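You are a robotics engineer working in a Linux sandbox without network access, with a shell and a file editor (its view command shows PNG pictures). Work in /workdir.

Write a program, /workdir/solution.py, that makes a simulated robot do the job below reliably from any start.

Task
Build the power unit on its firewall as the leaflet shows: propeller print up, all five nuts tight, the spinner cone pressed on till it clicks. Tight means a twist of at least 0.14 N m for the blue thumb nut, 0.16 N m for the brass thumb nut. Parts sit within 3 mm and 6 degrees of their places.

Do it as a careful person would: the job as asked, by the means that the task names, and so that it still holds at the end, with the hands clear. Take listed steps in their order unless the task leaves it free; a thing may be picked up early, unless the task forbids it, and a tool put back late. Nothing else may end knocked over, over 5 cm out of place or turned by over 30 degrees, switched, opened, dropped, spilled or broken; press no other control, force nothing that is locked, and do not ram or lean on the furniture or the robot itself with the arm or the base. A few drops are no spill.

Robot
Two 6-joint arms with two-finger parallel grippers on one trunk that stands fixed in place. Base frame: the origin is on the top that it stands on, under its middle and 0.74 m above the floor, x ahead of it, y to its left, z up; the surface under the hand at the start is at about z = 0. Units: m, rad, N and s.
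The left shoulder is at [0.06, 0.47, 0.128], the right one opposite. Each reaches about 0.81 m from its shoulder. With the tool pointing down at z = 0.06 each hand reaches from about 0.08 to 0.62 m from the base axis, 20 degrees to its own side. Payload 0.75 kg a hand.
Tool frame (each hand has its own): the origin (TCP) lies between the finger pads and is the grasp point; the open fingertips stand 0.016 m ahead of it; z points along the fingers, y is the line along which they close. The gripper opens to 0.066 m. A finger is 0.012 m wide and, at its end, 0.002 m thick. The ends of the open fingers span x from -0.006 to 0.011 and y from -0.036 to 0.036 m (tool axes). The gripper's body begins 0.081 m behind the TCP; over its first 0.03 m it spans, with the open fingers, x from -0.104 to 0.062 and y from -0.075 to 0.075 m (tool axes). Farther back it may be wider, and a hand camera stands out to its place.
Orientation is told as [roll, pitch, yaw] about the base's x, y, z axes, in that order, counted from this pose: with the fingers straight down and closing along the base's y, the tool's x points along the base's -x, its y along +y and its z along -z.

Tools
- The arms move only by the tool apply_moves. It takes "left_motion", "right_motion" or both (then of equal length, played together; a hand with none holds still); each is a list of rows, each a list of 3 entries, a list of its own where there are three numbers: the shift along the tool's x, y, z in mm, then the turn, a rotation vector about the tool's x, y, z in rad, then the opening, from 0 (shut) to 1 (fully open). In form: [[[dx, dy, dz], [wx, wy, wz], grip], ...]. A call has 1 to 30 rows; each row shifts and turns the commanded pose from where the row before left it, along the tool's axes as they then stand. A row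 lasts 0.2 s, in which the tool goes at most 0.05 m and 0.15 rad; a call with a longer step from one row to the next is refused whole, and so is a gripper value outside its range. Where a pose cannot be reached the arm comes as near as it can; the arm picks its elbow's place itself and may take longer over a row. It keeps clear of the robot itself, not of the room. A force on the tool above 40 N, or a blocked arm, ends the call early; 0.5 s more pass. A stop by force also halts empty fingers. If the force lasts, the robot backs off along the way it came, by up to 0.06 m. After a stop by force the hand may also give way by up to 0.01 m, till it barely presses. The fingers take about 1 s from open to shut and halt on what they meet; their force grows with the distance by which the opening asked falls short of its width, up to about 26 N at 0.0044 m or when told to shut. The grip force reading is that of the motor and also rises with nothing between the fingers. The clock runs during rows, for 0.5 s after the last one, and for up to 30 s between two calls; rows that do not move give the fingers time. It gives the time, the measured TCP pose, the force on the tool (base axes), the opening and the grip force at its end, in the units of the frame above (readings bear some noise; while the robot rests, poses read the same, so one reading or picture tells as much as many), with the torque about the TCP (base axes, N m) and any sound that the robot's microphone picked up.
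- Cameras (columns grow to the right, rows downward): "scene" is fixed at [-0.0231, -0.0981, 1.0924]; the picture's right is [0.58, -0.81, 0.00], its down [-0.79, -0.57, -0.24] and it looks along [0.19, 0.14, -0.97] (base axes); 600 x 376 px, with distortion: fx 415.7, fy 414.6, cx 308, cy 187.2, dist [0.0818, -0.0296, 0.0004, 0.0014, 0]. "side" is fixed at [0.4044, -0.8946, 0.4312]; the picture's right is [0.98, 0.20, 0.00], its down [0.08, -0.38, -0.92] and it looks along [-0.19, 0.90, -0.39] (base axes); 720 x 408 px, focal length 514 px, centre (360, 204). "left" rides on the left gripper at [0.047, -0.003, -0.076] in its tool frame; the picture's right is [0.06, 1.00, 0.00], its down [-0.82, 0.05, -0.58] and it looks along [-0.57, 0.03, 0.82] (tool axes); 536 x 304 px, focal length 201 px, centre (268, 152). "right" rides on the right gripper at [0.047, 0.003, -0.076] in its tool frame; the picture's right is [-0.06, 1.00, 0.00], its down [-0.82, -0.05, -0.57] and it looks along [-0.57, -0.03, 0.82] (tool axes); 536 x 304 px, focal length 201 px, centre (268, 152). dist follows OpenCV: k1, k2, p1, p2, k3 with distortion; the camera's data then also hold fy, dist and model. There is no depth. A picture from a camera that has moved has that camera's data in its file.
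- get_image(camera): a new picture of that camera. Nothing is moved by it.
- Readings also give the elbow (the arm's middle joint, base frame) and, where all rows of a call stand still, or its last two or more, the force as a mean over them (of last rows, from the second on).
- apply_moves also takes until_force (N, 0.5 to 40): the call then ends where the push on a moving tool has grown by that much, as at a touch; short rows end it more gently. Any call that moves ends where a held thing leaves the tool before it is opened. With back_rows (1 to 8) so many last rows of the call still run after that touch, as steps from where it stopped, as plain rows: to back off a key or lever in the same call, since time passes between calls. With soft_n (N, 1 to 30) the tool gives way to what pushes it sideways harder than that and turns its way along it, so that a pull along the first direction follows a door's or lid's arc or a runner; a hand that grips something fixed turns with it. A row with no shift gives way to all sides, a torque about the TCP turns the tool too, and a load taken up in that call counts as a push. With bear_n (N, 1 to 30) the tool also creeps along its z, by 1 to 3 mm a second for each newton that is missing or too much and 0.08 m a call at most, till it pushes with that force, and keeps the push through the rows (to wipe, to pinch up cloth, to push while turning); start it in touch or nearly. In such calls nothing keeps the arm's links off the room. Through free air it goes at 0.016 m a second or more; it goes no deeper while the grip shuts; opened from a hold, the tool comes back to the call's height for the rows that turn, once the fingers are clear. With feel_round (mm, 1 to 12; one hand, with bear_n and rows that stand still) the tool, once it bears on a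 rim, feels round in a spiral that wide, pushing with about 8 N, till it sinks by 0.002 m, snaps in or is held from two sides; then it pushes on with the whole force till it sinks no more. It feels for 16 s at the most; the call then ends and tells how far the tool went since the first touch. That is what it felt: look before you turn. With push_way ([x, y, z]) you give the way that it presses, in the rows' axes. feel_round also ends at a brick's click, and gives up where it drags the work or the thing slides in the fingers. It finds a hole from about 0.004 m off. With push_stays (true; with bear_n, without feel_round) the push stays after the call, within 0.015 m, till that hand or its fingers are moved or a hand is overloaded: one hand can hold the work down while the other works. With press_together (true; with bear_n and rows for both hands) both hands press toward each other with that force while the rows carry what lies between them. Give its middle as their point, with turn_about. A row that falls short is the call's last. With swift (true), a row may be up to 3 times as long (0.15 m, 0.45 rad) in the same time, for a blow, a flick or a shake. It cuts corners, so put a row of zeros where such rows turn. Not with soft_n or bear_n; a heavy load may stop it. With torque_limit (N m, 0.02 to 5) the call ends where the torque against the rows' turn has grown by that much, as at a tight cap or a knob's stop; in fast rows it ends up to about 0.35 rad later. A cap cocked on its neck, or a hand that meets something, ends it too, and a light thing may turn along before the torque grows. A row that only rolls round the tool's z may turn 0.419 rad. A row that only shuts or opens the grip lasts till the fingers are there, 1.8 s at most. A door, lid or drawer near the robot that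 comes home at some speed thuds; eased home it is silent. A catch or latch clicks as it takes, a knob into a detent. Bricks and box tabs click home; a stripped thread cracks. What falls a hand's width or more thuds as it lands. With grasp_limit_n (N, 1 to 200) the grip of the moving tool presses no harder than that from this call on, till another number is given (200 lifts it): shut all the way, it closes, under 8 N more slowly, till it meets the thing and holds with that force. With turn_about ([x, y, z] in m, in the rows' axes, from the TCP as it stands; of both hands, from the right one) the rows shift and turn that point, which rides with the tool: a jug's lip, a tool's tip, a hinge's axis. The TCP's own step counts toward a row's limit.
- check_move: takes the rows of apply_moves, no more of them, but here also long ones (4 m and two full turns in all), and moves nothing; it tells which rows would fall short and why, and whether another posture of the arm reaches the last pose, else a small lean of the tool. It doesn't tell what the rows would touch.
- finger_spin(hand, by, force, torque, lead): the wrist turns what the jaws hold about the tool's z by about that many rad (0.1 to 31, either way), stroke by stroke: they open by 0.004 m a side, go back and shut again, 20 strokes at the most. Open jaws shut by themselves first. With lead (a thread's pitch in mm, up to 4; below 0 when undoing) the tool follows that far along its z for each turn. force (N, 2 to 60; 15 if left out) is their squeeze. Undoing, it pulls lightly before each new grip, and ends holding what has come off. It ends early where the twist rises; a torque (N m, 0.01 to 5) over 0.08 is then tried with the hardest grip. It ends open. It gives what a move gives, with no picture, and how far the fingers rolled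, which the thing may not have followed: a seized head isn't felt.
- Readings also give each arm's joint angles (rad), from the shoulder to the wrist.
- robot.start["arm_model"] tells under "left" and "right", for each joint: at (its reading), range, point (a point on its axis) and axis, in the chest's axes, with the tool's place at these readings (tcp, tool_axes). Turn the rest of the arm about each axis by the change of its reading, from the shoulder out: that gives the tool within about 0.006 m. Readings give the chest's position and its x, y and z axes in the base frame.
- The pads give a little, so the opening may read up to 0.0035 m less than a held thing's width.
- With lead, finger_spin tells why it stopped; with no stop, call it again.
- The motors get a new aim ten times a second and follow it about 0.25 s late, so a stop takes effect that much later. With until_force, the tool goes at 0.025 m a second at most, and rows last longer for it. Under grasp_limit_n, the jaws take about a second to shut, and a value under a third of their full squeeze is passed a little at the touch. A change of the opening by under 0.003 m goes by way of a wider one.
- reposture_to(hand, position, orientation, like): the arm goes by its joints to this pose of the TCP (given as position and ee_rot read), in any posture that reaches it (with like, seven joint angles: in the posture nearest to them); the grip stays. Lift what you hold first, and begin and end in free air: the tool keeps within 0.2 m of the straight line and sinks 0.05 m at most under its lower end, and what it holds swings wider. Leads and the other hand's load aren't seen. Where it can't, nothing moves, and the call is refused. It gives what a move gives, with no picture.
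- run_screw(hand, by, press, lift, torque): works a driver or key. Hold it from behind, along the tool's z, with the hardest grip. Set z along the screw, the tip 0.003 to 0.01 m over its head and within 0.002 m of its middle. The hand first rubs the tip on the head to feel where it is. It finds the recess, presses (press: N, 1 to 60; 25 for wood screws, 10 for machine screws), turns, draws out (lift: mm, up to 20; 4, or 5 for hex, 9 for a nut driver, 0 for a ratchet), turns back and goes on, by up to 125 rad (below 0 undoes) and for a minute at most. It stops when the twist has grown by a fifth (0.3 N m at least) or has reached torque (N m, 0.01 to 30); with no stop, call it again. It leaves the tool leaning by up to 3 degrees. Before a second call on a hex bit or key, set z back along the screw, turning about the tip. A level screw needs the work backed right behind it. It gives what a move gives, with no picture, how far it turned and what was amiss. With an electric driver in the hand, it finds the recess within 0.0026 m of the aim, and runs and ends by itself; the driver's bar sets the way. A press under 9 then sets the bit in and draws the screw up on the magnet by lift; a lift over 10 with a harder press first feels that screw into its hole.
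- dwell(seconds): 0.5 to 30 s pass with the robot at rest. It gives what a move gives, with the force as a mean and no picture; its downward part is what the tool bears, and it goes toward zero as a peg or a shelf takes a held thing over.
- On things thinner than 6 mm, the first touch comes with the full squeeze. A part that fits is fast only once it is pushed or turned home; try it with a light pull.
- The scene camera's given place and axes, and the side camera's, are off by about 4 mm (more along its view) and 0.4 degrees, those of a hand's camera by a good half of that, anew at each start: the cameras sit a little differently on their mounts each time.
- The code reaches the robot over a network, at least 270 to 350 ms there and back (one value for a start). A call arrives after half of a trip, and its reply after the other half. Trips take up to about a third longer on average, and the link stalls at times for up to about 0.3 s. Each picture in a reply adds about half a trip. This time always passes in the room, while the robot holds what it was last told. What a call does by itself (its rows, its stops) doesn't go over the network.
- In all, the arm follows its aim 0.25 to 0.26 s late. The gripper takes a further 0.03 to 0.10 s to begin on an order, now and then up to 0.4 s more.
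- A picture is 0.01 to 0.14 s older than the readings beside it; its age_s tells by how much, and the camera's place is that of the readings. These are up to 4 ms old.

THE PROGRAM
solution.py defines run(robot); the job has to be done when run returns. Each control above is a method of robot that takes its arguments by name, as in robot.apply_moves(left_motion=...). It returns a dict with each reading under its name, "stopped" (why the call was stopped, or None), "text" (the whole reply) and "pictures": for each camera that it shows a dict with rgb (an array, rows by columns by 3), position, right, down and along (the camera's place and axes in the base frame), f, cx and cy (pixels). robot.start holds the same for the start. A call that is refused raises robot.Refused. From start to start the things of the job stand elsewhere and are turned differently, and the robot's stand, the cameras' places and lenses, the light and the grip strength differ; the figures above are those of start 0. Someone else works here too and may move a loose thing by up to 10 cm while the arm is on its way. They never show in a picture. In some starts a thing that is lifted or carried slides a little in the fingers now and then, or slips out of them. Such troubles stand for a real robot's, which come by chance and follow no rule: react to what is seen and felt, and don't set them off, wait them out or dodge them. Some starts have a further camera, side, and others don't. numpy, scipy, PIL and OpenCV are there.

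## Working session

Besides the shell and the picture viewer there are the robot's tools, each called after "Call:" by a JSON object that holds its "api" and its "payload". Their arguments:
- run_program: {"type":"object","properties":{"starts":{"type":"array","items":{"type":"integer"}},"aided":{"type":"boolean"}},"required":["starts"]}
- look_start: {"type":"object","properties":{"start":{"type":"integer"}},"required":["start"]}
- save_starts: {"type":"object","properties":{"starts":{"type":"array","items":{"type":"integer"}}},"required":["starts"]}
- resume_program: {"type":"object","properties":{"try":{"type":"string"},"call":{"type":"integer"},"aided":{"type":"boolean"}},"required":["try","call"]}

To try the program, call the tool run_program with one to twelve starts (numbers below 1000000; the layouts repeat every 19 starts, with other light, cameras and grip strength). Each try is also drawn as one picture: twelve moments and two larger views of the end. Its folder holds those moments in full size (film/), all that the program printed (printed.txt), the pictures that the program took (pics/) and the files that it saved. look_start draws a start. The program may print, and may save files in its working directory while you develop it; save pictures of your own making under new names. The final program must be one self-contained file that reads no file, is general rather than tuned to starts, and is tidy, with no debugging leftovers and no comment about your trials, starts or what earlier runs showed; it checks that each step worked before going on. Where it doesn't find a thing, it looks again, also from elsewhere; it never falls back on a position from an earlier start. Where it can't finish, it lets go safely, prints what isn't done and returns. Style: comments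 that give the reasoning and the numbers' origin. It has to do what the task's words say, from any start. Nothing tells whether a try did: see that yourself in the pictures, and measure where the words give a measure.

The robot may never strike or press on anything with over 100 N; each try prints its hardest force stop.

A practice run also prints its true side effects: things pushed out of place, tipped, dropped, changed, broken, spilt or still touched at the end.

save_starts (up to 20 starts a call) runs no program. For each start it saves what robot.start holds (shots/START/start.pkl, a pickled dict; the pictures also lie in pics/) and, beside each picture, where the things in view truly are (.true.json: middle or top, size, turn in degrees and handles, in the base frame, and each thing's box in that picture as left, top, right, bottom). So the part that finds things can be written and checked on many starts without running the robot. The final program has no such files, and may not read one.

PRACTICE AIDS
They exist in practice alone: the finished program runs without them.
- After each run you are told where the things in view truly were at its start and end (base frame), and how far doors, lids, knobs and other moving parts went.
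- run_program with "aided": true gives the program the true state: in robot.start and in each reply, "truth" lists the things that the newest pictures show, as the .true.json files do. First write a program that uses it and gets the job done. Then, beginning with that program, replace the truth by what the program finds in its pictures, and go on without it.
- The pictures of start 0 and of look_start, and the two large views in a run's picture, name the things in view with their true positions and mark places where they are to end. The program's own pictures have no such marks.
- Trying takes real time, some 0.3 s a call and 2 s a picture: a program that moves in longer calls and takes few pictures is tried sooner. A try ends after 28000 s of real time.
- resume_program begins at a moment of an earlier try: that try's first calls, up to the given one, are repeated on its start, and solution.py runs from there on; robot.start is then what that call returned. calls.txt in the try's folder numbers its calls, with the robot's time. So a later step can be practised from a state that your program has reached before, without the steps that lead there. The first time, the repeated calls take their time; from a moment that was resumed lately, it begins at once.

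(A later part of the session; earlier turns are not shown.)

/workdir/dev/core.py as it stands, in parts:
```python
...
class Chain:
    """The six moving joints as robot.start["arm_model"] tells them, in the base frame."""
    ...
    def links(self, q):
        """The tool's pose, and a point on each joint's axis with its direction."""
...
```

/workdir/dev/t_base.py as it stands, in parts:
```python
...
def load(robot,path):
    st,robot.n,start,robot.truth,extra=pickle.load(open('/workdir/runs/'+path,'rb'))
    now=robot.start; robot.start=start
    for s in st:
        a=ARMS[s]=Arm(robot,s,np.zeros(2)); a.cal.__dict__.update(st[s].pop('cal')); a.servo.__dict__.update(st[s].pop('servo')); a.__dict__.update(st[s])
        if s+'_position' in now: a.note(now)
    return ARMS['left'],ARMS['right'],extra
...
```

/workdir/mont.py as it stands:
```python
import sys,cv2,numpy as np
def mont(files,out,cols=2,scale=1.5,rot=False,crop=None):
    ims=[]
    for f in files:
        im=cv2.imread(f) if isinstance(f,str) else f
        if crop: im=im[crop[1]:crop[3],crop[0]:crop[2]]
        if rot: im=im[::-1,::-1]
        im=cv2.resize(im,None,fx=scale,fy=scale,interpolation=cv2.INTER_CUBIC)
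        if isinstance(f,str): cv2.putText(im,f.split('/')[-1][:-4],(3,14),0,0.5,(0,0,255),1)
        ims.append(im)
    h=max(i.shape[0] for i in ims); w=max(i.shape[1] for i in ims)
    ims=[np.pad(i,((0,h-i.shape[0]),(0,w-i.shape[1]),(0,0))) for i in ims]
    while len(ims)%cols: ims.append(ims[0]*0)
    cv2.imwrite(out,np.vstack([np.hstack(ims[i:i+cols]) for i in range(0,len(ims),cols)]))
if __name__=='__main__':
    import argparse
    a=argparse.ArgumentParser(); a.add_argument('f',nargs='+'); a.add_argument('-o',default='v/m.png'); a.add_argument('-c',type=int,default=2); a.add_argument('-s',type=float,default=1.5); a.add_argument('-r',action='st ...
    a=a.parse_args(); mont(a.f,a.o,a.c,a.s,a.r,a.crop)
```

Call:
{"api": "run_program", "payload": {"starts": [19,21,22,23,24,25,26,27,28,29,30,31], "aided": true}}

```text
start 19: the program ran to its end; ended at 400 s after 158 calls; force stops 0; side effects: none; picture: runs/013_start19/film.png
truly, at the start (base frame, m): motor spacer middle [0.246, 0.132, 0.025], turned 102.0 degrees; motor spacer middle [0.29, 0.3, 0.025], turned 58.0 degrees; motor spacer middle [0.3, 0.368, 0.025], turned -179.0 degrees; motor spacer middle [0.17, 0.372, 0.025], turned 148.0 degrees; electric motor middle [0.345, 0.21, 0.051], turned -168.0 degrees; spinner backplate middle [0.217, -0.16, 0.024], turned -90.0 degrees; wooden propeller middle [0.397, -0.27, 0.028], turned -84.0 degrees; propeller washer middle [0.217, -0.245, 0.024], turned -90.0 degrees; blue thumb nut middle [0.13, 0.196, 0.01], turned 91.0 degrees; blue thumb nut middle [0.201, 0.338, 0.018], turned -13.0 degrees; blue thumb nut middle [0.436, 0.349, 0.018], turned 168.0 degrees; blue thumb nut middle [0.427, 0.242, 0.018], turned -144.0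 degrees; brass thumb nut middle [0.191, -0.38, 0.018], turned 14.0 degrees; spinner cone middle [0.017, -0.271, 0.019], turned 56.0 degrees; firewall stand middle [0.327, -0.01, 0.044], turned -90.0 degrees; power unit project board middle [0.307, -0.01, 0.014], turned -90.0 degrees
truly, at the end (base frame, m): motor spacer middle [0.246, 0.132, 0.025], turned 102.0 degrees; motor spacer middle [0.29, 0.3, 0.025], turned 58.0 degrees; motor spacer middle [0.3, 0.368, 0.025], turned -179.0 degrees; motor spacer middle [0.17, 0.372, 0.025], turned 148.0 degrees; electric motor middle [0.345, 0.21, 0.051], turned -168.0 degrees; spinner backplate middle [0.217, -0.16, 0.024], turned -90.0 degrees; wooden propeller middle [0.397, -0.27, 0.028], turned -84.0 degrees; propeller washer middle [0.217, -0.245, 0.024], turned -90.0 degrees; blue thumb nut middle [0.13, 0.196, 0.01], turned 91.0 degrees; blue thumb nut middle [0.201, 0.338, 0.018], turned -13.0 degrees; blue thumb nut middle [0.436, 0.349, 0.018], turned 168.0 degrees; blue thumb nut middle [0.427, 0.242, 0.018], turned -144.0 degrees; brass thumb nut middle [0.191, -0.38, 0.018], turned 14.0 degrees; spinner cone middle [0.017, -0.271, 0.019], turned 56.0 degrees

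start 21: the program ran to its end; ended at 398 s after 154 calls; force stops 0; side effects: none; picture: runs/013_start21/film.png
truly, at the start (base frame, m): motor spacer middle [0.126, 0.198, 0.013], turned -66.0 degrees; motor spacer middle [0.204, 0.343, 0.025], turned 140.0 degrees; motor spacer middle [0.235, 0.134, 0.025], turned -46.0 degrees; motor spacer middle [0.45, 0.058, 0.025], turned 57.0 degrees; electric motor middle [0.143, -0.003, 0.051], turned -132.0 degrees; spinner backplate middle [0.217, -0.16, 0.024], turned -90.0 degrees; wooden propeller middle [0.397, -0.27, 0.028], turned -84.0 degrees; propeller washer middle [0.217, -0.245, 0.024], turned -90.0 degrees; blue thumb nut middle [0.43, 0.259, 0.018], turned 93.0 degrees; blue thumb nut middle [0.22, 0.27, 0.018], turned 136.0 degrees; blue thumb nut middle [0.274, 0.326, 0.018], turned -35.0 degrees; blue thumb nut middle [0.44, 0.0, 0.018], turned -51.0 degrees; brass thumb nut middle [0.284, -0.134, 0.018], turned 29.0 degrees; spinner cone middle [0.236, -0.458, 0.035], turned -7.0 degrees; firewall stand middle [0.327, -0.01, 0.044], turned -90.0 degrees; power unit project board middle [0.307, -0.01, 0.014], turned -90.0 degrees
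truly, at the end (base frame, m): motor spacer middle [0.126, 0.198, 0.013], turned -66.0 degrees; motor spacer middle [0.204, 0.343, 0.025], turned 140.0 degrees; motor spacer middle [0.235, 0.134, 0.025], turned -46.0 degrees; motor spacer middle [0.434, 0.151, 0.025], turned 59.0 degrees; electric motor middle [0.143, -0.003, 0.051], turned -132.0 degrees; spinner backplate middle [0.217, -0.16, 0.024], turned -90.0 degrees; wooden propeller middle [0.397, -0.27, 0.028], turned -84.0 degrees; propeller washer middle [0.217, -0.245, 0.024], turned -90.0 degrees; blue thumb nut middle [0.43, 0.259, 0.018], turned 93.0 degrees; blue thumb nut middle [0.22, 0.27, 0.018], turned 136.0 degrees; blue thumb nut middle [0.274, 0.326, 0.018], turned -35.0 degrees; blue thumb nut middle [0.44, 0.0, 0.018], turned -51.0 degrees; brass thumb nut middle [0.284, -0.134, 0.018], turned 29.0 degrees; spinner cone middle [0.236, -0.458, 0.035], turned -7.0 degrees

start 22: the program ran to its end; ended at 378 s after 154 calls; force stops 0; side effects: none; picture: runs/013_start22/film.png
truly, at the start (base frame, m): motor spacer middle [0.146, 0.159, 0.025], turned -66.0 degrees; motor spacer middle [0.297, 0.387, 0.025], turned -163.0 degrees; motor spacer middle [0.167, 0.265, 0.025], turned 176.0 degrees; motor spacer middle [0.428, 0.323, 0.025], turned -157.0 degrees; electric motor middle [0.177, -0.007, 0.051], turned 11.0 degrees; spinner backplate middle [0.217, -0.16, 0.024], turned -90.0 degrees; wooden propeller middle [0.397, -0.27, 0.028], turned -84.0 degrees; propeller washer middle [0.217, -0.245, 0.024], turned -90.0 degrees; blue thumb nut middle [0.356, 0.124, 0.018], turned -73.0 degrees; blue thumb nut middle [0.274, 0.184, 0.018], turned 8.0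 degrees; blue thumb nut middle [0.232, 0.357, 0.018], turned -74.0 degrees; blue thumb nut middle [0.467, 0.175, 0.018], turned -70.0 degrees; brass thumb nut middle [0.262, -0.269, 0.018], turned 96.0 degrees; spinner cone middle [0.217, -0.426, 0.04], turned -127.0 degrees; firewall stand middle [0.327, -0.01, 0.044], turned -90.0 degrees; power unit project board middle [0.307, -0.01, 0.014], turned -90.0 degrees
truly, at the end (base frame, m): motor spacer middle [0.146, 0.159, 0.025], turned -66.0 degrees; motor spacer middle [0.297, 0.387, 0.025], turned -163.0 degrees; motor spacer middle [0.167, 0.265, 0.025], turned 176.0 degrees; motor spacer middle [0.428, 0.323, 0.025], turned -157.0 degrees; electric motor middle [0.177, -0.007, 0.051], turned 11.0 degrees; spinner backplate middle [0.217, -0.16, 0.024], turned -90.0 degrees; wooden propeller middle [0.397, -0.27, 0.028], turned -84.0 degrees; propeller washer middle [0.217, -0.245, 0.024], turned -90.0 degrees; blue thumb nut middle [0.356, 0.124, 0.018], turned -73.0 degrees; blue thumb nut middle [0.274, 0.184, 0.018], turned 8.0 degrees; blue thumb nut middle [0.232, 0.357, 0.018], turned -74.0 degrees; blue thumb nut middle [0.467, 0.175, 0.018], turned -70.0 degrees; brass thumb nut middle [0.262, -0.269, 0.018], turned 96.0 degrees; spinner cone middle [0.217, -0.426, 0.04], turned -127.0 degrees

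start 23: the program ran to its end; ended at 381 s after 154 calls; force stops 0; side effects: none; picture: runs/013_start23/film.png
truly, at the start (base frame, m): motor spacer middle [0.335, 0.271, 0.025], turned -127.0 degrees; motor spacer middle [0.265, 0.312, 0.025], turned -88.0 degrees; motor spacer middle [0.439, 0.342, 0.025], turned -146.0 degrees; motor spacer middle [0.184, 0.015, 0.025], turned -98.0 degrees; electric motor middle [0.341, 0.16, 0.051], turned -44.0 degrees; spinner backplate middle [0.217, -0.16, 0.024], turned -90.0 degrees; wooden propeller middle [0.397, -0.27, 0.028], turned -84.0 degrees; propeller washer middle [0.217, -0.245, 0.024], turned -90.0 degrees; blue thumb nut middle [0.133, 0.334, 0.009], turned -15.0 degrees; blue thumb nut middle [0.459, 0.379, 0.018], turned -179.0 degrees; blue thumb nut middle [0.486, 0.443, 0.006], turned -56.0 degrees; blue thumb nut middle [0.357, 0.321, 0.018], turned 16.0 degrees; brass thumb nut middle [0.213, -0.4, 0.018], turned 12.0 degrees; spinner cone middle [0.324, -0.427, 0.04], turned -158.0 degrees; firewall stand middle [0.327, -0.01, 0.044], turned -90.0 degrees; power unit project board middle [0.307, -0.01, 0.014], turned -90.0 degrees
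truly, at the end (base frame, m): motor spacer middle [0.403, 0.231, 0.025], turned -134.0 degrees; motor spacer middle [0.265, 0.312, 0.025], turned -88.0 degrees; motor spacer middle [0.439, 0.342, 0.025], turned -146.0 degrees; motor spacer middle [0.184, 0.015, 0.025], turned -98.0 degrees; electric motor middle [0.341, 0.16, 0.051], turned -44.0 degrees; spinner backplate middle [0.217, -0.16, 0.024], turned -90.0 degrees; wooden propeller middle [0.397, -0.27, 0.028], turned -84.0 degrees; propeller washer middle [0.217, -0.245, 0.024], turned -90.0 degrees; blue thumb nut middle [0.133, 0.334, 0.009], turned -15.0 degrees; blue thumb nut middle [0.459, 0.379, 0.018], turned -179.0 degrees; blue thumb nut middle [0.486, 0.443, 0.006], turned -56.0 degrees; blue thumb nut middle [0.357, 0.321, 0.018], turned 16.0 degrees; brass thumb nut middle [0.213, -0.4, 0.018], turned 12.0 degrees; spinner cone middle [0.324, -0.427, 0.04], turned -158.0 degrees

start 24: the program ran to its end; ended at 370 s after 152 calls; force stops 0; side effects: none; picture: runs/013_start24/film.png
truly, at the start (base frame, m): motor spacer middle [0.433, 0.403, 0.007], turned 180.0 degrees; motor spacer middle [0.257, -0.104, 0.025], turned -163.0 degrees; motor spacer middle [0.178, -0.119, 0.006], turned 90.0 degrees; motor spacer middle [0.201, 0.054, 0.025], turned -71.0 degrees; electric motor middle [0.382, 0.151, 0.051], turned 133.0 degrees; spinner backplate middle [0.267, -0.21, 0.024], turned -90.0 degrees; wooden propeller middle [0.447, -0.32, 0.028], turned -84.0 degrees; propeller washer middle [0.267, -0.295, 0.024], turned -90.0 degrees; blue thumb nut middle [0.195, 0.146, 0.018], turned -119.0 degrees; blue thumb nut middle [0.26, -0.069, 0.018], turned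 -141.0 degrees; blue thumb nut middle [0.511, 0.274, 0.018], turned -19.0 degrees; blue thumb nut middle [0.303, 0.051, 0.018], turned -108.0 degrees; brass thumb nut middle [0.322, -0.39, 0.018], turned -31.0 degrees; spinner cone middle [0.045, -0.302, 0.019], turned -35.0 degrees; firewall stand middle [0.377, -0.06, 0.044], turned -90.0 degrees; power unit project board middle [0.357, -0.06, 0.014], turned -90.0 degrees
truly, at the end (base frame, m): motor spacer middle [0.433, 0.403, 0.007], turned 180.0 degrees; motor spacer middle [0.257, -0.104, 0.025], turned -163.0 degrees; motor spacer middle [0.178, -0.119, 0.006], turned 90.0 degrees; motor spacer middle [0.201, 0.054, 0.025], turned -71.0 degrees; electric motor middle [0.382, 0.151, 0.051], turned 133.0 degrees; spinner backplate middle [0.267, -0.21, 0.024], turned -90.0 degrees; wooden propeller middle [0.447, -0.32, 0.028], turned -84.0 degrees; propeller washer middle [0.267, -0.295, 0.024], turned -90.0 degrees; blue thumb nut middle [0.195, 0.146, 0.018], turned -119.0 degrees; blue thumb nut middle [0.26, -0.069, 0.018], turned -141.0 degrees; blue thumb nut middle [0.511, 0.274, 0.018], turned -19.0 degrees; blue thumb nut middle [0.303, 0.051, 0.018], turned -108.0 degrees; brass thumb nut middle [0.322, -0.39, 0.018], turned -31.0 degrees; spinner cone middle [0.045, -0.302, 0.019], turned -35.0 degrees; firewall stand middle [0.377, -0.06, 0.044], turned -90.0 degrees; power unit project board middle [0.357, -0.06, 0.014], turned -90.0 degrees

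start 25: the program ran to its end; ended at 364 s after 151 calls; force stops 0; side effects: none; picture: runs/013_start25/film.png
truly, at the start (base frame, m): motor spacer middle [0.187, 0.283, 0.025], turned 142.0 degrees; motor spacer middle [0.279, 0.137, 0.025], turned 81.0 degrees; motor spacer middle [0.378, 0.443, 0.013], turned -123.0 degrees; motor spacer middle [0.157, 0.19, 0.025], turned 18.0 degrees; electric motor middle [0.114, 0.047, 0.047], turned -71.0 degrees; spinner backplate middle [0.217, -0.16, 0.024], turned -90.0 degrees; wooden propeller middle [0.397, -0.27, 0.028], turned -84.0 degrees; propeller washer middle [0.217, -0.245, 0.024], turned -90.0 degrees; blue thumb nut middle [0.277, 0.3, 0.018], turned 17.0 degrees; blue thumb nut middle [0.414, 0.297, 0.018], turned 82.0 degrees; blue thumb nut middle [0.432, 0.365, 0.018], turned -131.0 degrees; blue thumb nut middle [0.413, 0.439, 0.009], turned -151.0 degrees; brass thumb nut middle [0.168, -0.36, 0.018], turned 124.0 degrees; spinner cone middle [0.147, -0.221, 0.04], turned 1.0 degrees; firewall stand middle [0.327, -0.01, 0.044], turned -90.0 degrees; power unit project board middle [0.307, -0.01, 0.014], turned -90.0 degrees
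truly, at the end (base frame, m): motor spacer middle [0.187, 0.283, 0.025], turned 142.0 degrees; motor spacer middle [0.279, 0.137, 0.025], turned 81.0 degrees; motor spacer middle [0.378, 0.443, 0.013], turned -123.0 degrees; motor spacer middle [0.157, 0.19, 0.025], turned 18.0 degrees; electric motor middle [0.103, -0.027, 0.046], turned -45.0 degrees; spinner backplate middle [0.217, -0.16, 0.024], turned -90.0 degrees; wooden propeller middle [0.397, -0.27, 0.028], turned -84.0 degrees; propeller washer middle [0.217, -0.245, 0.024], turned -90.0 degrees; blue thumb nut middle [0.277, 0.3, 0.018], turned 18.0 degrees; blue thumb nut middle [0.414, 0.297, 0.018], turned 82.0 degrees; blue thumb nut middle [0.432, 0.365, 0.018], turned -131.0 degrees; blue thumb nut middle [0.413, 0.439, 0.009], turned -151.0 degrees; brass thumb nut middle [0.168, -0.36, 0.018], turned 124.0 degrees; spinner cone middle [0.147, -0.221, 0.04], turned 1.0 degrees

start 26: the program ran to its end; ended at 358 s after 153 calls; force stops 0; side effects: none; picture: runs/013_start26/film.png
truly, at the start (base frame, m): motor spacer middle [0.345, 0.224, 0.025], turned 95.0 degrees; motor spacer middle [0.3, 0.233, 0.025], turned 125.0 degrees; motor spacer middle [0.239, -0.027, 0.025], turned 178.0 degrees; motor spacer middle [0.475, -0.032, 0.025], turned 65.0 degrees; electric motor middle [0.455, 0.221, 0.051], turned -68.0 degrees; spinner backplate middle [0.267, -0.11, 0.024], turned -90.0 degrees; wooden propeller middle [0.447, -0.22, 0.028], turned -84.0 degrees; propeller washer middle [0.267, -0.195, 0.024], turned -90.0 degrees; blue thumb nut middle [0.297, 0.428, 0.018], turned 131.0 degrees; blue thumb nut middle [0.214, 0.242, 0.018], turned 173.0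 degrees; blue thumb nut middle [0.167, 0.289, 0.006], turned -177.0 degrees; blue thumb nut middle [0.237, 0.163, 0.018], turned 138.0 degrees; brass thumb nut middle [0.361, -0.146, 0.018], turned 15.0 degrees; spinner cone middle [0.248, -0.255, 0.04], turned -151.0 degrees; firewall stand middle [0.377, 0.04, 0.044], turned -90.0 degrees; power unit project board middle [0.357, 0.04, 0.014], turned -90.0 degrees
truly, at the end (base frame, m): motor spacer middle [0.345, 0.224, 0.025], turned 95.0 degrees; motor spacer middle [0.3, 0.233, 0.025], turned 125.0 degrees; motor spacer middle [0.239, -0.027, 0.025], turned 178.0 degrees; motor spacer middle [0.475, -0.032, 0.025], turned 65.0 degrees; electric motor middle [0.455, 0.221, 0.051], turned -68.0 degrees; spinner backplate middle [0.267, -0.11, 0.024], turned -90.0 degrees; wooden propeller middle [0.447, -0.22, 0.028], turned -84.0 degrees; propeller washer middle [0.267, -0.195, 0.024], turned -90.0 degrees; blue thumb nut middle [0.297, 0.428, 0.018], turned 131.0 degrees; blue thumb nut middle [0.214, 0.242, 0.018], turned 173.0 degrees; blue thumb nut middle [0.167, 0.289, 0.006], turned -177.0 degrees; blue thumb nut middle [0.237, 0.163, 0.018], turned 138.0 degrees; brass thumb nut middle [0.361, -0.146, 0.018], turned 15.0 degrees; spinner cone middle [0.248, -0.255, 0.04], turned -151.0 degrees; white signal lead middle [0.281, -0.77, 0.002]; white signal plug middle [0.387, -0.742, 0.005], turned -90.0 degrees

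start 27: the program ran to its end; ended at 397 s after 156 calls; force stops 0; side effects: none; picture: runs/013_start27/film.png
truly, at the start (base frame, m): motor spacer middle [0.201, 0.383, 0.025], turned 170.0 degrees; motor spacer middle [0.148, 0.279, 0.025], turned -151.0 degrees; motor spacer middle [0.206, 0.277, 0.025], turned 85.0 degrees; motor spacer middle [0.2, 0.008, 0.025], turned 157.0 degrees; electric motor middle [0.411, 0.201, 0.051], turned -74.0 degrees; spinner backplate middle [0.217, -0.16, 0.024], turned -90.0 degrees; wooden propeller middle [0.397, -0.27, 0.028], turned -84.0 degrees; propeller washer middle [0.217, -0.245, 0.024], turned -90.0 degrees; blue thumb nut middle [0.411, 0.396, 0.018], turned -55.0 degrees; blue thumb nut middle [0.272, 0.358, 0.018], turned -152.0 degrees; blue thumb nut middle [0.193, 0.103, 0.018], turned 91.0 degrees; blue thumb nut middle [0.282, 0.204, 0.018], turned -101.0 degrees; brass thumb nut middle [0.341, -0.246, 0.018], turned 99.0 degrees; spinner cone middle [0.193, -0.432, 0.04], turned -13.0 degrees; firewall stand middle [0.327, -0.01, 0.044], turned -90.0 degrees; power unit project board middle [0.307, -0.01, 0.014], turned -90.0 degrees
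truly, at the end (base frame, m): motor spacer middle [0.201, 0.383, 0.025], turned 170.0 degrees; motor spacer middle [0.148, 0.279, 0.025], turned -151.0 degrees; motor spacer middle [0.206, 0.277, 0.025], turned 85.0 degrees; motor spacer middle [0.2, 0.008, 0.025], turned 157.0 degrees; electric motor middle [0.411, 0.201, 0.051], turned -74.0 degrees; spinner backplate middle [0.217, -0.16, 0.024], turned -90.0 degrees; wooden propeller middle [0.397, -0.27, 0.028], turned -84.0 degrees; propeller washer middle [0.217, -0.245, 0.024], turned -90.0 degrees; blue thumb nut middle [0.411, 0.396, 0.018], turned -55.0 degrees; blue thumb nut middle [0.272, 0.358, 0.018], turned -152.0 degrees; blue thumb nut middle [0.193, 0.103, 0.018], turned 91.0 degrees; blue thumb nut middle [0.282, 0.204, 0.018], turned -101.0 degrees; brass thumb nut middle [0.341, -0.246, 0.018], turned 99.0 degrees; spinner cone middle [0.193, -0.432, 0.04], turned -13.0 degrees

start 28: the program ran to its end; ended at 352 s after 151 calls; force stops 0; side effects: none; picture: runs/013_start28/film.png
truly, at the start (base frame, m): motor spacer middle [0.518, 0.306, 0.025], turned -76.0 degrees; motor spacer middle [0.256, -0.007, 0.025], turned -64.0 degrees; motor spacer middle [0.441, 0.176, 0.025], turned -109.0 degrees; motor spacer middle [0.335, -0.178, 0.025], turned -143.0 degrees; electric motor middle [0.162, 0.053, 0.047], turned 124.0 degrees; spinner backplate middle [0.267, -0.21, 0.024], turned -90.0 degrees; wooden propeller middle [0.447, -0.32, 0.028], turned -84.0 degrees; propeller washer middle [0.267, -0.295, 0.024], turned -90.0 degrees; blue thumb nut middle [0.329, 0.348, 0.018], turned 142.0 degrees; blue thumb nut middle [0.511, 0.249, 0.018], turned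 168.0 degrees; blue thumb nut middle [0.416, 0.329, 0.018], turned 50.0 degrees; blue thumb nut middle [0.381, 0.27, 0.018], turned 119.0 degrees; brass thumb nut middle [0.25, -0.055, 0.018], turned 80.0 degrees; spinner cone middle [0.265, -0.502, 0.035], turned -11.0 degrees; firewall stand middle [0.377, -0.06, 0.044], turned -90.0 degrees; power unit project board middle [0.357, -0.06, 0.014], turned -90.0 degrees
truly, at the end (base frame, m): motor spacer middle [0.518, 0.306, 0.025], turned -76.0 degrees; motor spacer middle [0.256, -0.007, 0.025], turned -64.0 degrees; motor spacer middle [0.441, 0.176, 0.025], turned -109.0 degrees; motor spacer middle [0.335, -0.178, 0.025], turned -143.0 degrees; electric motor middle [0.162, 0.053, 0.047], turned 124.0 degrees; spinner backplate middle [0.267, -0.21, 0.024], turned -90.0 degrees; wooden propeller middle [0.447, -0.32, 0.028], turned -84.0 degrees; propeller washer middle [0.267, -0.295, 0.024], turned -90.0 degrees; blue thumb nut middle [0.329, 0.348, 0.018], turned 142.0 degrees; blue thumb nut middle [0.511, 0.249, 0.018], turned 168.0 degrees; blue thumb nut middle [0.416, 0.329, 0.018], turned 50.0 degrees; blue thumb nut middle [0.381, 0.27, 0.018], turned 119.0 degrees; brass thumb nut middle [0.25, -0.055, 0.018], turned 80.0 degrees; spinner cone middle [0.265, -0.502, 0.035], turned -11.0 degrees; firewall stand middle [0.377, -0.06, 0.044], turned -90.0 degrees; power unit project board middle [0.357, -0.06, 0.014], turned -90.0 degrees

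start 29: the program ran to its end; ended at 378 s after 151 calls; force stops 0; side effects: none; picture: runs/013_start29/film.png
truly, at the start (base frame, m): motor spacer middle [0.353, 0.41, 0.025], turned -95.0 degrees; motor spacer middle [0.18, 0.276, 0.025], turned -64.0 degrees; motor spacer middle [0.455, 0.256, 0.025], turned 88.0 degrees; motor spacer middle [0.201, 0.385, 0.025], turned -32.0 degrees; electric motor middle [0.35, 0.313, 0.051], turned -83.0 degrees; spinner backplate middle [0.217, -0.11, 0.024], turned -90.0 degrees; wooden propeller middle [0.397, -0.22, 0.028], turned -84.0 degrees; propeller washer middle [0.217, -0.195, 0.024], turned -90.0 degrees; blue thumb nut middle [0.399, 0.478, 0.018], turned -41.0 degrees; blue thumb nut middle [0.286, 0.211, 0.018], turned 37.0 degrees; blue thumb nut middle [0.485, 0.405, 0.01], turned -92.0 degrees; brass thumb nut middle [0.382, -0.461, 0.006], turned 137.0 degrees; spinner cone middle [0.001, -0.142, 0.019], turned -62.0 degrees; firewall stand middle [0.327, 0.04, 0.044], turned -90.0 degrees; power unit project board middle [0.307, 0.04, 0.014], turned -90.0 degrees; power unit leaflet middle [0.588, 0.055, 0.133], turned -90.0 degrees
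truly, at the end (base frame, m): motor spacer middle [0.353, 0.41, 0.025], turned -95.0 degrees; motor spacer middle [0.18, 0.276, 0.025], turned -64.0 degrees; motor spacer middle [0.455, 0.256, 0.025], turned 88.0 degrees; electric motor middle [0.35, 0.313, 0.051], turned -83.0 degrees; spinner backplate middle [0.217, -0.11, 0.024], turned -90.0 degrees; wooden propeller middle [0.397, -0.22, 0.028], turned -84.0 degrees; propeller washer middle [0.217, -0.195, 0.024], turned -90.0 degrees; blue thumb nut middle [0.399, 0.478, 0.018], turned -41.0 degrees; blue thumb nut middle [0.143, 0.253, 0.018], turned -77.0 degrees; blue thumb nut middle [0.286, 0.211, 0.018], turned 37.0 degrees; blue thumb nut middle [0.485, 0.405, 0.01], turned -92.0 degrees; brass thumb nut middle [0.382, -0.461, 0.006], turned 137.0 degrees; spinner cone middle [0.001, -0.142, 0.019], turned -62.0 degrees; white signal plug middle [0.337, -0.742, 0.005], turned -90.0 degrees; white signal lead middle [0.23, -0.77, 0.002]; firewall stand middle [0.327, 0.04, 0.044], turned -90.0 degrees

start 30: the program ran to its end; ended at 389 s after 156 calls; force stops 0; side effects: none; picture: runs/013_start30/film.png
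truly, at the start (base frame, m): motor spacer middle [0.388, 0.216, 0.025], turned -137.0 degrees; motor spacer middle [0.165, 0.268, 0.025], turned -17.0 degrees; motor spacer middle [0.369, 0.375, 0.025], turned -149.0 degrees; motor spacer middle [0.246, 0.367, 0.025], turned 110.0 degrees; electric motor middle [0.468, 0.46, 0.051], turned -20.0 degrees; spinner backplate middle [0.217, -0.11, 0.024], turned -90.0 degrees; wooden propeller middle [0.397, -0.22, 0.028], turned -84.0 degrees; propeller washer middle [0.217, -0.195, 0.024], turned -90.0 degrees; blue thumb nut middle [0.24, 0.183, 0.018], turned 64.0 degrees; blue thumb nut middle [0.276, 0.233, 0.018], turned -17.0 degrees; blue thumb nut middle [0.513, 0.35, 0.006], turned -12.0 degrees; blue thumb nut middle [0.219, 0.416, 0.018], turned -128.0 degrees; brass thumb nut middle [0.24, -0.241, 0.018], turned 78.0 degrees; spinner cone middle [0.322, -0.312, 0.04], turned -77.0 degrees; firewall stand middle [0.327, 0.04, 0.044], turned -90.0 degrees; power unit project board middle [0.307, 0.04, 0.014], turned -90.0 degrees
truly, at the end (base frame, m): motor spacer middle [0.388, 0.216, 0.025], turned -137.0 degrees; motor spacer middle [0.165, 0.268, 0.025], turned -17.0 degrees; motor spacer middle [0.369, 0.375, 0.025], turned -149.0 degrees; motor spacer middle [0.246, 0.367, 0.025], turned 110.0 degrees; electric motor middle [0.468, 0.46, 0.051], turned -20.0 degrees; spinner backplate middle [0.217, -0.11, 0.024], turned -90.0 degrees; wooden propeller middle [0.397, -0.22, 0.028], turned -84.0 degrees; propeller washer middle [0.217, -0.195, 0.024], turned -90.0 degrees; blue thumb nut middle [0.24, 0.183, 0.018], turned 64.0 degrees; blue thumb nut middle [0.276, 0.233, 0.018], turned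 -17.0 degrees; blue thumb nut middle [0.513, 0.35, 0.006], turned -12.0 degrees; blue thumb nut middle [0.219, 0.416, 0.018], turned -128.0 degrees; brass thumb nut middle [0.24, -0.241, 0.018], turned 78.0 degrees; spinner cone middle [0.322, -0.312, 0.04], turned -77.0 degrees; white signal plug middle [0.337, -0.742, 0.005], turned -90.0 degrees; white signal lead middle [0.23, -0.77, 0.002]

start 31: the program ran to its end; ended at 362 s after 150 calls; force stops 0; side effects: none; picture: runs/013_start31/film.png
truly, at the start (base frame, m): motor spacer middle [0.204, 0.116, 0.025], turned 115.0 degrees; motor spacer middle [0.261, 0.001, 0.025], turned -177.0 degrees; motor spacer middle [0.475, 0.006, 0.025], turned 108.0 degrees; motor spacer middle [0.218, -0.244, 0.025], turned -102.0 degrees; electric motor middle [0.463, 0.141, 0.051], turned 144.0 degrees; spinner backplate middle [0.267, -0.21, 0.024], turned -90.0 degrees; wooden propeller middle [0.447, -0.32, 0.028], turned -84.0 degrees; propeller washer middle [0.267, -0.295, 0.024], turned -90.0 degrees; blue thumb nut middle [0.239, 0.335, 0.018], turned 54.0 degrees; blue thumb nut middle [0.167, 0.267, 0.006], turned -157.0 degrees; blue thumb nut middle [0.551, 0.348, 0.006], turned 20.0 degrees; blue thumb nut middle [0.487, 0.273, 0.018], turned 16.0 degrees; brass thumb nut middle [0.356, -0.303, 0.018], turned -141.0 degrees; spinner cone middle [0.271, -0.487, 0.04], turned -85.0 degrees; firewall stand middle [0.377, -0.06, 0.044], turned -90.0 degrees; power unit project board middle [0.357, -0.06, 0.014], turned -90.0 degrees
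truly, at the end (base frame, m): motor spacer middle [0.23, 0.184, 0.025], turned 125.0 degrees; motor spacer middle [0.261, 0.001, 0.025], turned -177.0 degrees; motor spacer middle [0.475, 0.006, 0.025], turned 108.0 degrees; motor spacer middle [0.218, -0.244, 0.025], turned -102.0 degrees; electric motor middle [0.463, 0.141, 0.051], turned 144.0 degrees; spinner backplate middle [0.267, -0.21, 0.024], turned -90.0 degrees; wooden propeller middle [0.447, -0.32, 0.028], turned -84.0 degrees; propeller washer middle [0.267, -0.295, 0.024], turned -90.0 degrees; blue thumb nut middle [0.239, 0.335, 0.018], turned 54.0 degrees; blue thumb nut middle [0.167, 0.267, 0.006], turned -157.0 degrees; blue thumb nut middle [0.551, 0.348, 0.006], turned 20.0 degrees; blue thumb nut middle [0.487, 0.273, 0.018], turned 16.0 degrees; brass thumb nut middle [0.356, -0.303, 0.018], turned -141.0 degrees; spinner cone middle [0.271, -0.487, 0.04], turned -85.0 degrees; firewall stand middle [0.377, -0.06, 0.044], turned -90.0 degrees; power unit project board middle [0.357, -0.06, 0.014], turned -90.0 degrees
```

```bash
cd /workdir; grep -h -E "look|trouble|no view|>>|Trace|Error|END" runs/013_*/out.txt | cut -c1-200 | head -70
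```

```text
4 11 1    look left False [ 0.  -0.6  0.2] [ 0.12  0.04 -0.03]
6 14 1    look left True [17.2  9.3 -0.8] [ 0.68 -3.16  0.62]
8 18 1    look left True [ 3.2 -0.3 -0.1] [ 0.29 -0.31 -0.07]
10 24 1    look left True [3.5 0.  0.8] [-0.01  0.02 -0.04]
17 38 2    look right True [26.5 17.6 -1.9] [-1.28  0.04 -3.33]
19 42 2    look right True [ 0.3  1.8 -0.4] [ 0.21 -0.13 -0.08]
21 46 2    look right True [4.2 0.3 0. ] [-0.14 -0.62  0.07]
42 90 3    look left True [-1.2 -0.3  0.2] [ 0.11 -0.16 -0.21]
123 296 7    look right True [0.3 1.3 0. ] [ 0.16 -0.01  0.  ]
128 310 8    look right True [0.7 1.1 0.2] [ 0.16 -0.12  0.03]
144 353 9    look right True [-0.2  1.  -0. ] [ 0.14  0.04 -0.01]
158 400 9 END
4 11 1    look left True [21.5 13.2 -2.6] [-0.9  -0.96 -0.27]
6 15 1    look left True [-2.   0.7  0.4] [ 0.12 -0.01 -0.01]
8 19 2    look left True [-1.3 -0.1  0.3] [0.08 0.15 0.05]
17 39 2    look right True [19.2 23.1 -1.8] [-0.99 -2.72 -0.42]
19 43 3    look right True [ 1.7 -0.9  0.2] [ 0.06 -0.32  0.07]
21 47 3    look right True [ 3.6  0.9 -0.3] [-0.09 -0.44  0.15]
61 148 5    look left False [ 0.  -0.1  0.4] [ 0.04  0.1  -0.03]
97 244 7    look right True [ 0.7  1.2 -0.4] [ 0.07 -0.11  0.07]
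103 258 7    look right True [ 0.2  1.2 -0.5] [ 0.19 -0.04  0.04]
105 262 7    look right True [-0.3  1.3  0.2] [0.11 0.01 0.  ]
109 272 7    look right True [-0.3  1.6 -0.1] [ 0.12 -0.04  0.04]
111 277 7    look right True [ 0.7  1.4 -0. ] [ 0.04 -0.1   0.1 ]
118 299 8    look right True [-0.2  1.3 -0. ] [0.1  0.09 0.04]
124 317 8    look right True [-0.1  1.2 -0.1] [ 0.06 -0.03  0.05]
128 328 8    look right True [-0.3  1.2  0.2] [0.1  0.03 0.01]
134 342 9    look right True [0.3 1.3 0.1] [0.09 0.04 0.04]
146 372 9    look right True [-0.5  1.1 -0.2] [ 0.03  0.07 -0.01]
149 382 10    look right True [ 0.8  1.1 -0.2] [ 0.16 -0.02  0.03]
154 398 10 END
4 11 1    look left True [23.7 15.7 -2.6] [ 2.75 -1.82  1.06]
6 15 1    look left True [-1.2  0.3 -0.3] [ 0.01 -0.23 -0.02]
8 18 2    look left True [ 3.7 -0.2 -0.1] [ 0.09 -0.53 -0.04]
17 37 2    look right True [23.4 22.3 -1.4] [-1.47  0.54 -4.71]
19 42 2    look right True [-2.1  0.2  0.2] [-0.13 -0.19 -0.01]
21 45 3    look right True [5.6 0.6 0.1] [-0.19 -0.69  0.13]
104 244 7    look right True [-1.   0.1  0.1] [-0.1  -0.06  0.08]
114 268 7    look right True [-1.1 -0.5  0.1] [-0.07 -0.16  0.08]
120 288 8    look right True [-1.3 -0.3 -0. ] [-0.08 -0.1  -0.02]
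144 345 9    look right True [-1.3  0.1  0.3] [-0.12 -0.13  0.04]
146 349 9    look right True [-1.1 -0.9  0.2] [-0.08 -0.16  0.02]
153 372 9    look right True [-1.1 -1.   0.1] [-0.02 -0.12  0.05]
154 378 10 END
4 11 1    look left True [14.9 12.3 -0.7] [-4.8   0.23  0.96]
6 15 1    look left True [-1.3 -0.1 -0.3] [-0.1   0.07 -0.03]
8 19 1    look left True [ 1.3 -0.1  0.3] [ 0.05 -0.36 -0.12]
17 38 2    look right True [27.  21.7 -1.2] [-2.51 -2.4   4.22]
21 46 3    look right True [-4.9 -0.2  0.2] [-0.06  0.48 -0.04]
47 105 4    >>  the left upper arm leant on something, up to 21 N
49 110 4    >>  the left upper arm leant on something, up to 76 N | hardest press of base, trunk or arm so far: 75 N | stops so far: 1 | stopped in row 19 (left hand): the arm was blocked (upper arm o
49 110 4 trouble survey the left arm was stopped on its way
50 117 4    >>  the left upper arm leant on something, up to 45 N | hardest press of base, trunk or arm so far: 75 N | stops so far: 1
52 121 4    >>  hardest press of base, trunk or arm so far: 75 N | stops so far: 1
54 128 4    >>  hardest press of base, trunk or arm so far: 75 N | stops so far: 1
56 136 4    >>  hardest press of base, trunk or arm so far: 75 N | stops so far: 1
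58 142 5    >>  hardest press of base, trunk or arm so far: 75 N | stops so far: 1
60 148 5    >>  hardest press of base, trunk or arm so far: 75 N | stops so far: 1
62 153 5    >>  hardest press of base, trunk or arm so far: 75 N | stops so far: 1
64 157 5    >>  hardest press of base, trunk or arm so far: 75 N | stops so far: 1
66 162 5    >>  hardest press of base, trunk or arm so far: 75 N | stops so far: 1
68 166 5    >>  hardest press of base, trunk or arm so far: 75 N | stops so far: 1
70 171 5    >>  hardest press of base, trunk or arm so far: 75 N | stops so far: 1
72 174 6    >>  hardest press of base, trunk or arm so far: 75 N | stops so far: 1
74 179 6    >>  hardest press of base, trunk or arm so far: 75 N | stops so far: 1
76 183 6    >>  hardest press of base, trunk or arm so far: 75 N | stops so far: 1
78 188 6    >>  hardest press of base, trunk or arm so far: 75 N | stops so far: 1
80 195 6    >>  hardest press of base, trunk or arm so far: 75 N | stops so far: 1
81 196 6    >>  hardest press of base, trunk or arm so far: 75 N | stops so far: 1
83 204 6    >>  hardest press of base, trunk or arm so far: 75 N | stops so far: 1
```

```bash
cd /workdir; grep -E "leant|trouble|no view|Trace|Error" runs/013_*/out.txt | cut -c1-150; cat > dev/c7.py <<'E'
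from lv import *
import glob
for d in sorted(glob.glob('runs/013_*')):
    st,LOG=pickle.load(open(d+'/log.pkl','rb')); ch=Chain(st,'left'); s=[t for t in st['truth'] if 'stand' in t['name']][0]['centre']
    m=0
    for n,k,o in LOG:
        if n=='apply_moves':
            q=np.array(o['left_joint angles'])[Chain.MOVING]; e=ch.links(q)[1][2]-np.r_[s[:2],0]
            if 'leant' in o['text']: print(d,q,e,o['left_elbow'],'LEANT')
            else: m=max(m,e[1])
    print(d,'max free elbow y %.3f'%m)
E
timeout 200 python3 dev/c7.py
```

```text
runs/013_start23/out.txt:47 105 4    >>  the left upper arm leant on something, up to 21 N
runs/013_start23/out.txt:49 110 4    >>  the left upper arm leant on something, up to 76 N | hardest press of base, trunk or arm so far: 75 N | stops 
runs/013_start23/out.txt:49 110 4 trouble survey the left arm was stopped on its way
runs/013_start23/out.txt:50 117 4    >>  the left upper arm leant on something, up to 45 N | hardest press of base, trunk or arm so far: 75 N | stops 
runs/013_start24/out.txt:49 116 4    >>  the left upper arm leant on something, up to 27 N
runs/013_start24/out.txt:51 123 4    >>  the left upper arm leant on something, up to 35 N | hardest press of base, trunk or arm so far: 35 N
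runs/013_start24/out.txt:55 133 4    >>  the left upper arm leant on something, up to 37 N | hardest press of base, trunk or arm so far: 35 N
runs/013_start24/out.txt:57 141 5    >>  the left upper arm leant on something, up to 25 N | hardest press of base, trunk or arm so far: 35 N
runs/013_start25/out.txt:47 102 4    >>  the left upper arm leant on something, up to 12 N
runs/013_start25/out.txt:49 108 4    >>  the left upper arm leant on something, up to 44 N | hardest press of base, trunk or arm so far: 43 N | stops 
runs/013_start25/out.txt:49 108 4 trouble survey the left arm was stopped on its way
runs/013_start25/out.txt:50 112 4    >>  the left upper arm leant on something, up to 5 N | hardest press of base, trunk or arm so far: 43 N | stops s
runs/013_start25/out.txt:54 122 4    >>  the left upper arm leant on something, up to 49 N | hardest press of base, trunk or arm so far: 47 N | stops 
runs/013_start25/out.txt:54 122 4 trouble survey the left arm was stopped on its way
runs/013_start25/out.txt:55 126 4    >>  the left upper arm leant on something, up to 12 N | hardest press of base, trunk or arm so far: 47 N | stops 
runs/013_start28/out.txt:49 110 4    >>  the left upper arm leant on something, up to 24 N
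runs/013_start28/out.txt:51 117 4    >>  the left upper arm leant on something, up to 31 N | hardest press of base, trunk or arm so far: 31 N
runs/013_start28/out.txt:55 127 4    >>  the left upper arm leant on something, up to 35 N | hardest press of base, trunk or arm so far: 34 N
runs/013_start28/out.txt:57 131 5    >>  the left upper arm leant on something, up to 24 N | hardest press of base, trunk or arm so far: 34 N
runs/013_start31/out.txt:49 113 4    >>  the left upper arm leant on something, up to 24 N
runs/013_start31/out.txt:51 120 4    >>  the left upper arm leant on something, up to 31 N | hardest press of base, trunk or arm so far: 31 N
runs/013_start31/out.txt:55 129 4    >>  the left upper arm leant on something, up to 41 N | hardest press of base, trunk or arm so far: 38 N | stops 
runs/013_start31/out.txt:55 129 4 trouble survey the left arm was stopped on its way
runs/013_start19 max free elbow y 0.546
runs/013_start21 max free elbow y 0.539
runs/013_start22 max free elbow y 0.551
runs/013_start23 [ 0.89 -0.58  2.32 -0.05  1.49 -0.17] [-0.34  0.57  0.41] [-0.0121, 0.5599, 0.411] LEANT
runs/013_start23 [ 0.88 -0.59  2.36 -0.02  1.48  1.8 ] [-0.34  0.57  0.41] [-0.0149, 0.56, 0.411] LEANT
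runs/013_start23 [-0.16 -0.44  2.23 -0.06  1.44 -2.26] [-0.34  0.47  0.42] [-0.013, 0.458, 0.4251] LEANT
runs/013_start23 max free elbow y 0.558
runs/013_start24 [ 0.94 -0.38  2.18 -0.12  1.36  1.94] [-0.35  0.58  0.43] [0.026, 0.516, 0.428] LEANT
runs/013_start24 [ 0.09 -0.35  2.13 -0.11  1.35 -2.04] [-0.36  0.53  0.43] [0.0129, 0.474, 0.4299] LEANT
runs/013_start24 [ 1.89 -0.37  2.16 -0.11  1.36  1.34] [-0.3   0.58  0.43] [0.077, 0.521, 0.4292] LEANT
runs/013_start24 [ 1.28  0.19  1.5   0.17  1.39 -1.41] [-0.28  0.42  0.41] [0.0931, 0.3591, 0.4109] LEANT
runs/013_start24 max free elbow y 0.576
runs/013_start25 [ 0.96 -0.63  2.34  0.01  1.42 -0.12] [-0.34  0.59  0.41] [-0.013, 0.576, 0.4049] LEANT
runs/013_start25 [ 0.93 -0.64  2.37  0.01  1.44  1.86] [-0.35  0.59  0.4 ] [-0.018, 0.5761, 0.404] LEANT
runs/013_start25 [ 0.38 -0.36  2.14  0.02  1.33  2.94] [-0.31  0.5   0.43] [0.014, 0.4881, 0.4299] LEANT
runs/013_start25 [ 1.99 -0.58  2.29  0.    1.43  1.03] [-0.22  0.59  0.41] [0.1061, 0.5759, 0.411] LEANT
runs/013_start25 [ 1.71 -0.29  2.05 -0.04  1.06  0.14] [-0.26  0.51  0.43] [0.0641, 0.497, 0.433] LEANT
runs/013_start25 max free elbow y 0.553
runs/013_start26 max free elbow y 0.529
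runs/013_start27 max free elbow y 0.549
runs/013_start28 [ 0.87 -0.4   2.21 -0.    1.36  1.85] [-0.36  0.58  0.43] [0.0198, 0.5181, 0.427] LEANT
runs/013_start28 [ 0.03 -0.35  2.14  0.01  1.34 -2.12] [-0.36  0.53  0.43] [0.0138, 0.4711, 0.43] LEANT
runs/013_start28 [ 1.85 -0.39  2.2  -0.01  1.35  1.29] [-0.3   0.59  0.43] [0.0759, 0.5261, 0.4281] LEANT
runs/013_start28 [ 1.53  0.01  1.78 -0.01  1.35 -0.1 ] [-0.31  0.47  0.43] [0.0629, 0.4061, 0.4271] LEANT
runs/013_start28 max free elbow y 0.576
runs/013_start29 max free elbow y 0.498
runs/013_start30 max free elbow y 0.497
runs/013_start31 [ 0.86 -0.39  2.2  -0.01  1.38  1.86] [-0.36  0.58  0.43] [0.021, 0.5149, 0.4281] LEANT
runs/013_start31 [ 0.05 -0.33  2.13 -0.01  1.35 -2.08] [-0.36  0.53  0.43] [0.0201, 0.4719, 0.4309] LEANT
runs/013_start31 [ 1.77 -0.39  2.2  -0.02  1.37  1.06] [-0.3   0.59  0.43] [0.0721, 0.529, 0.4281] LEANT
runs/013_start31 max free elbow y 0.575
```

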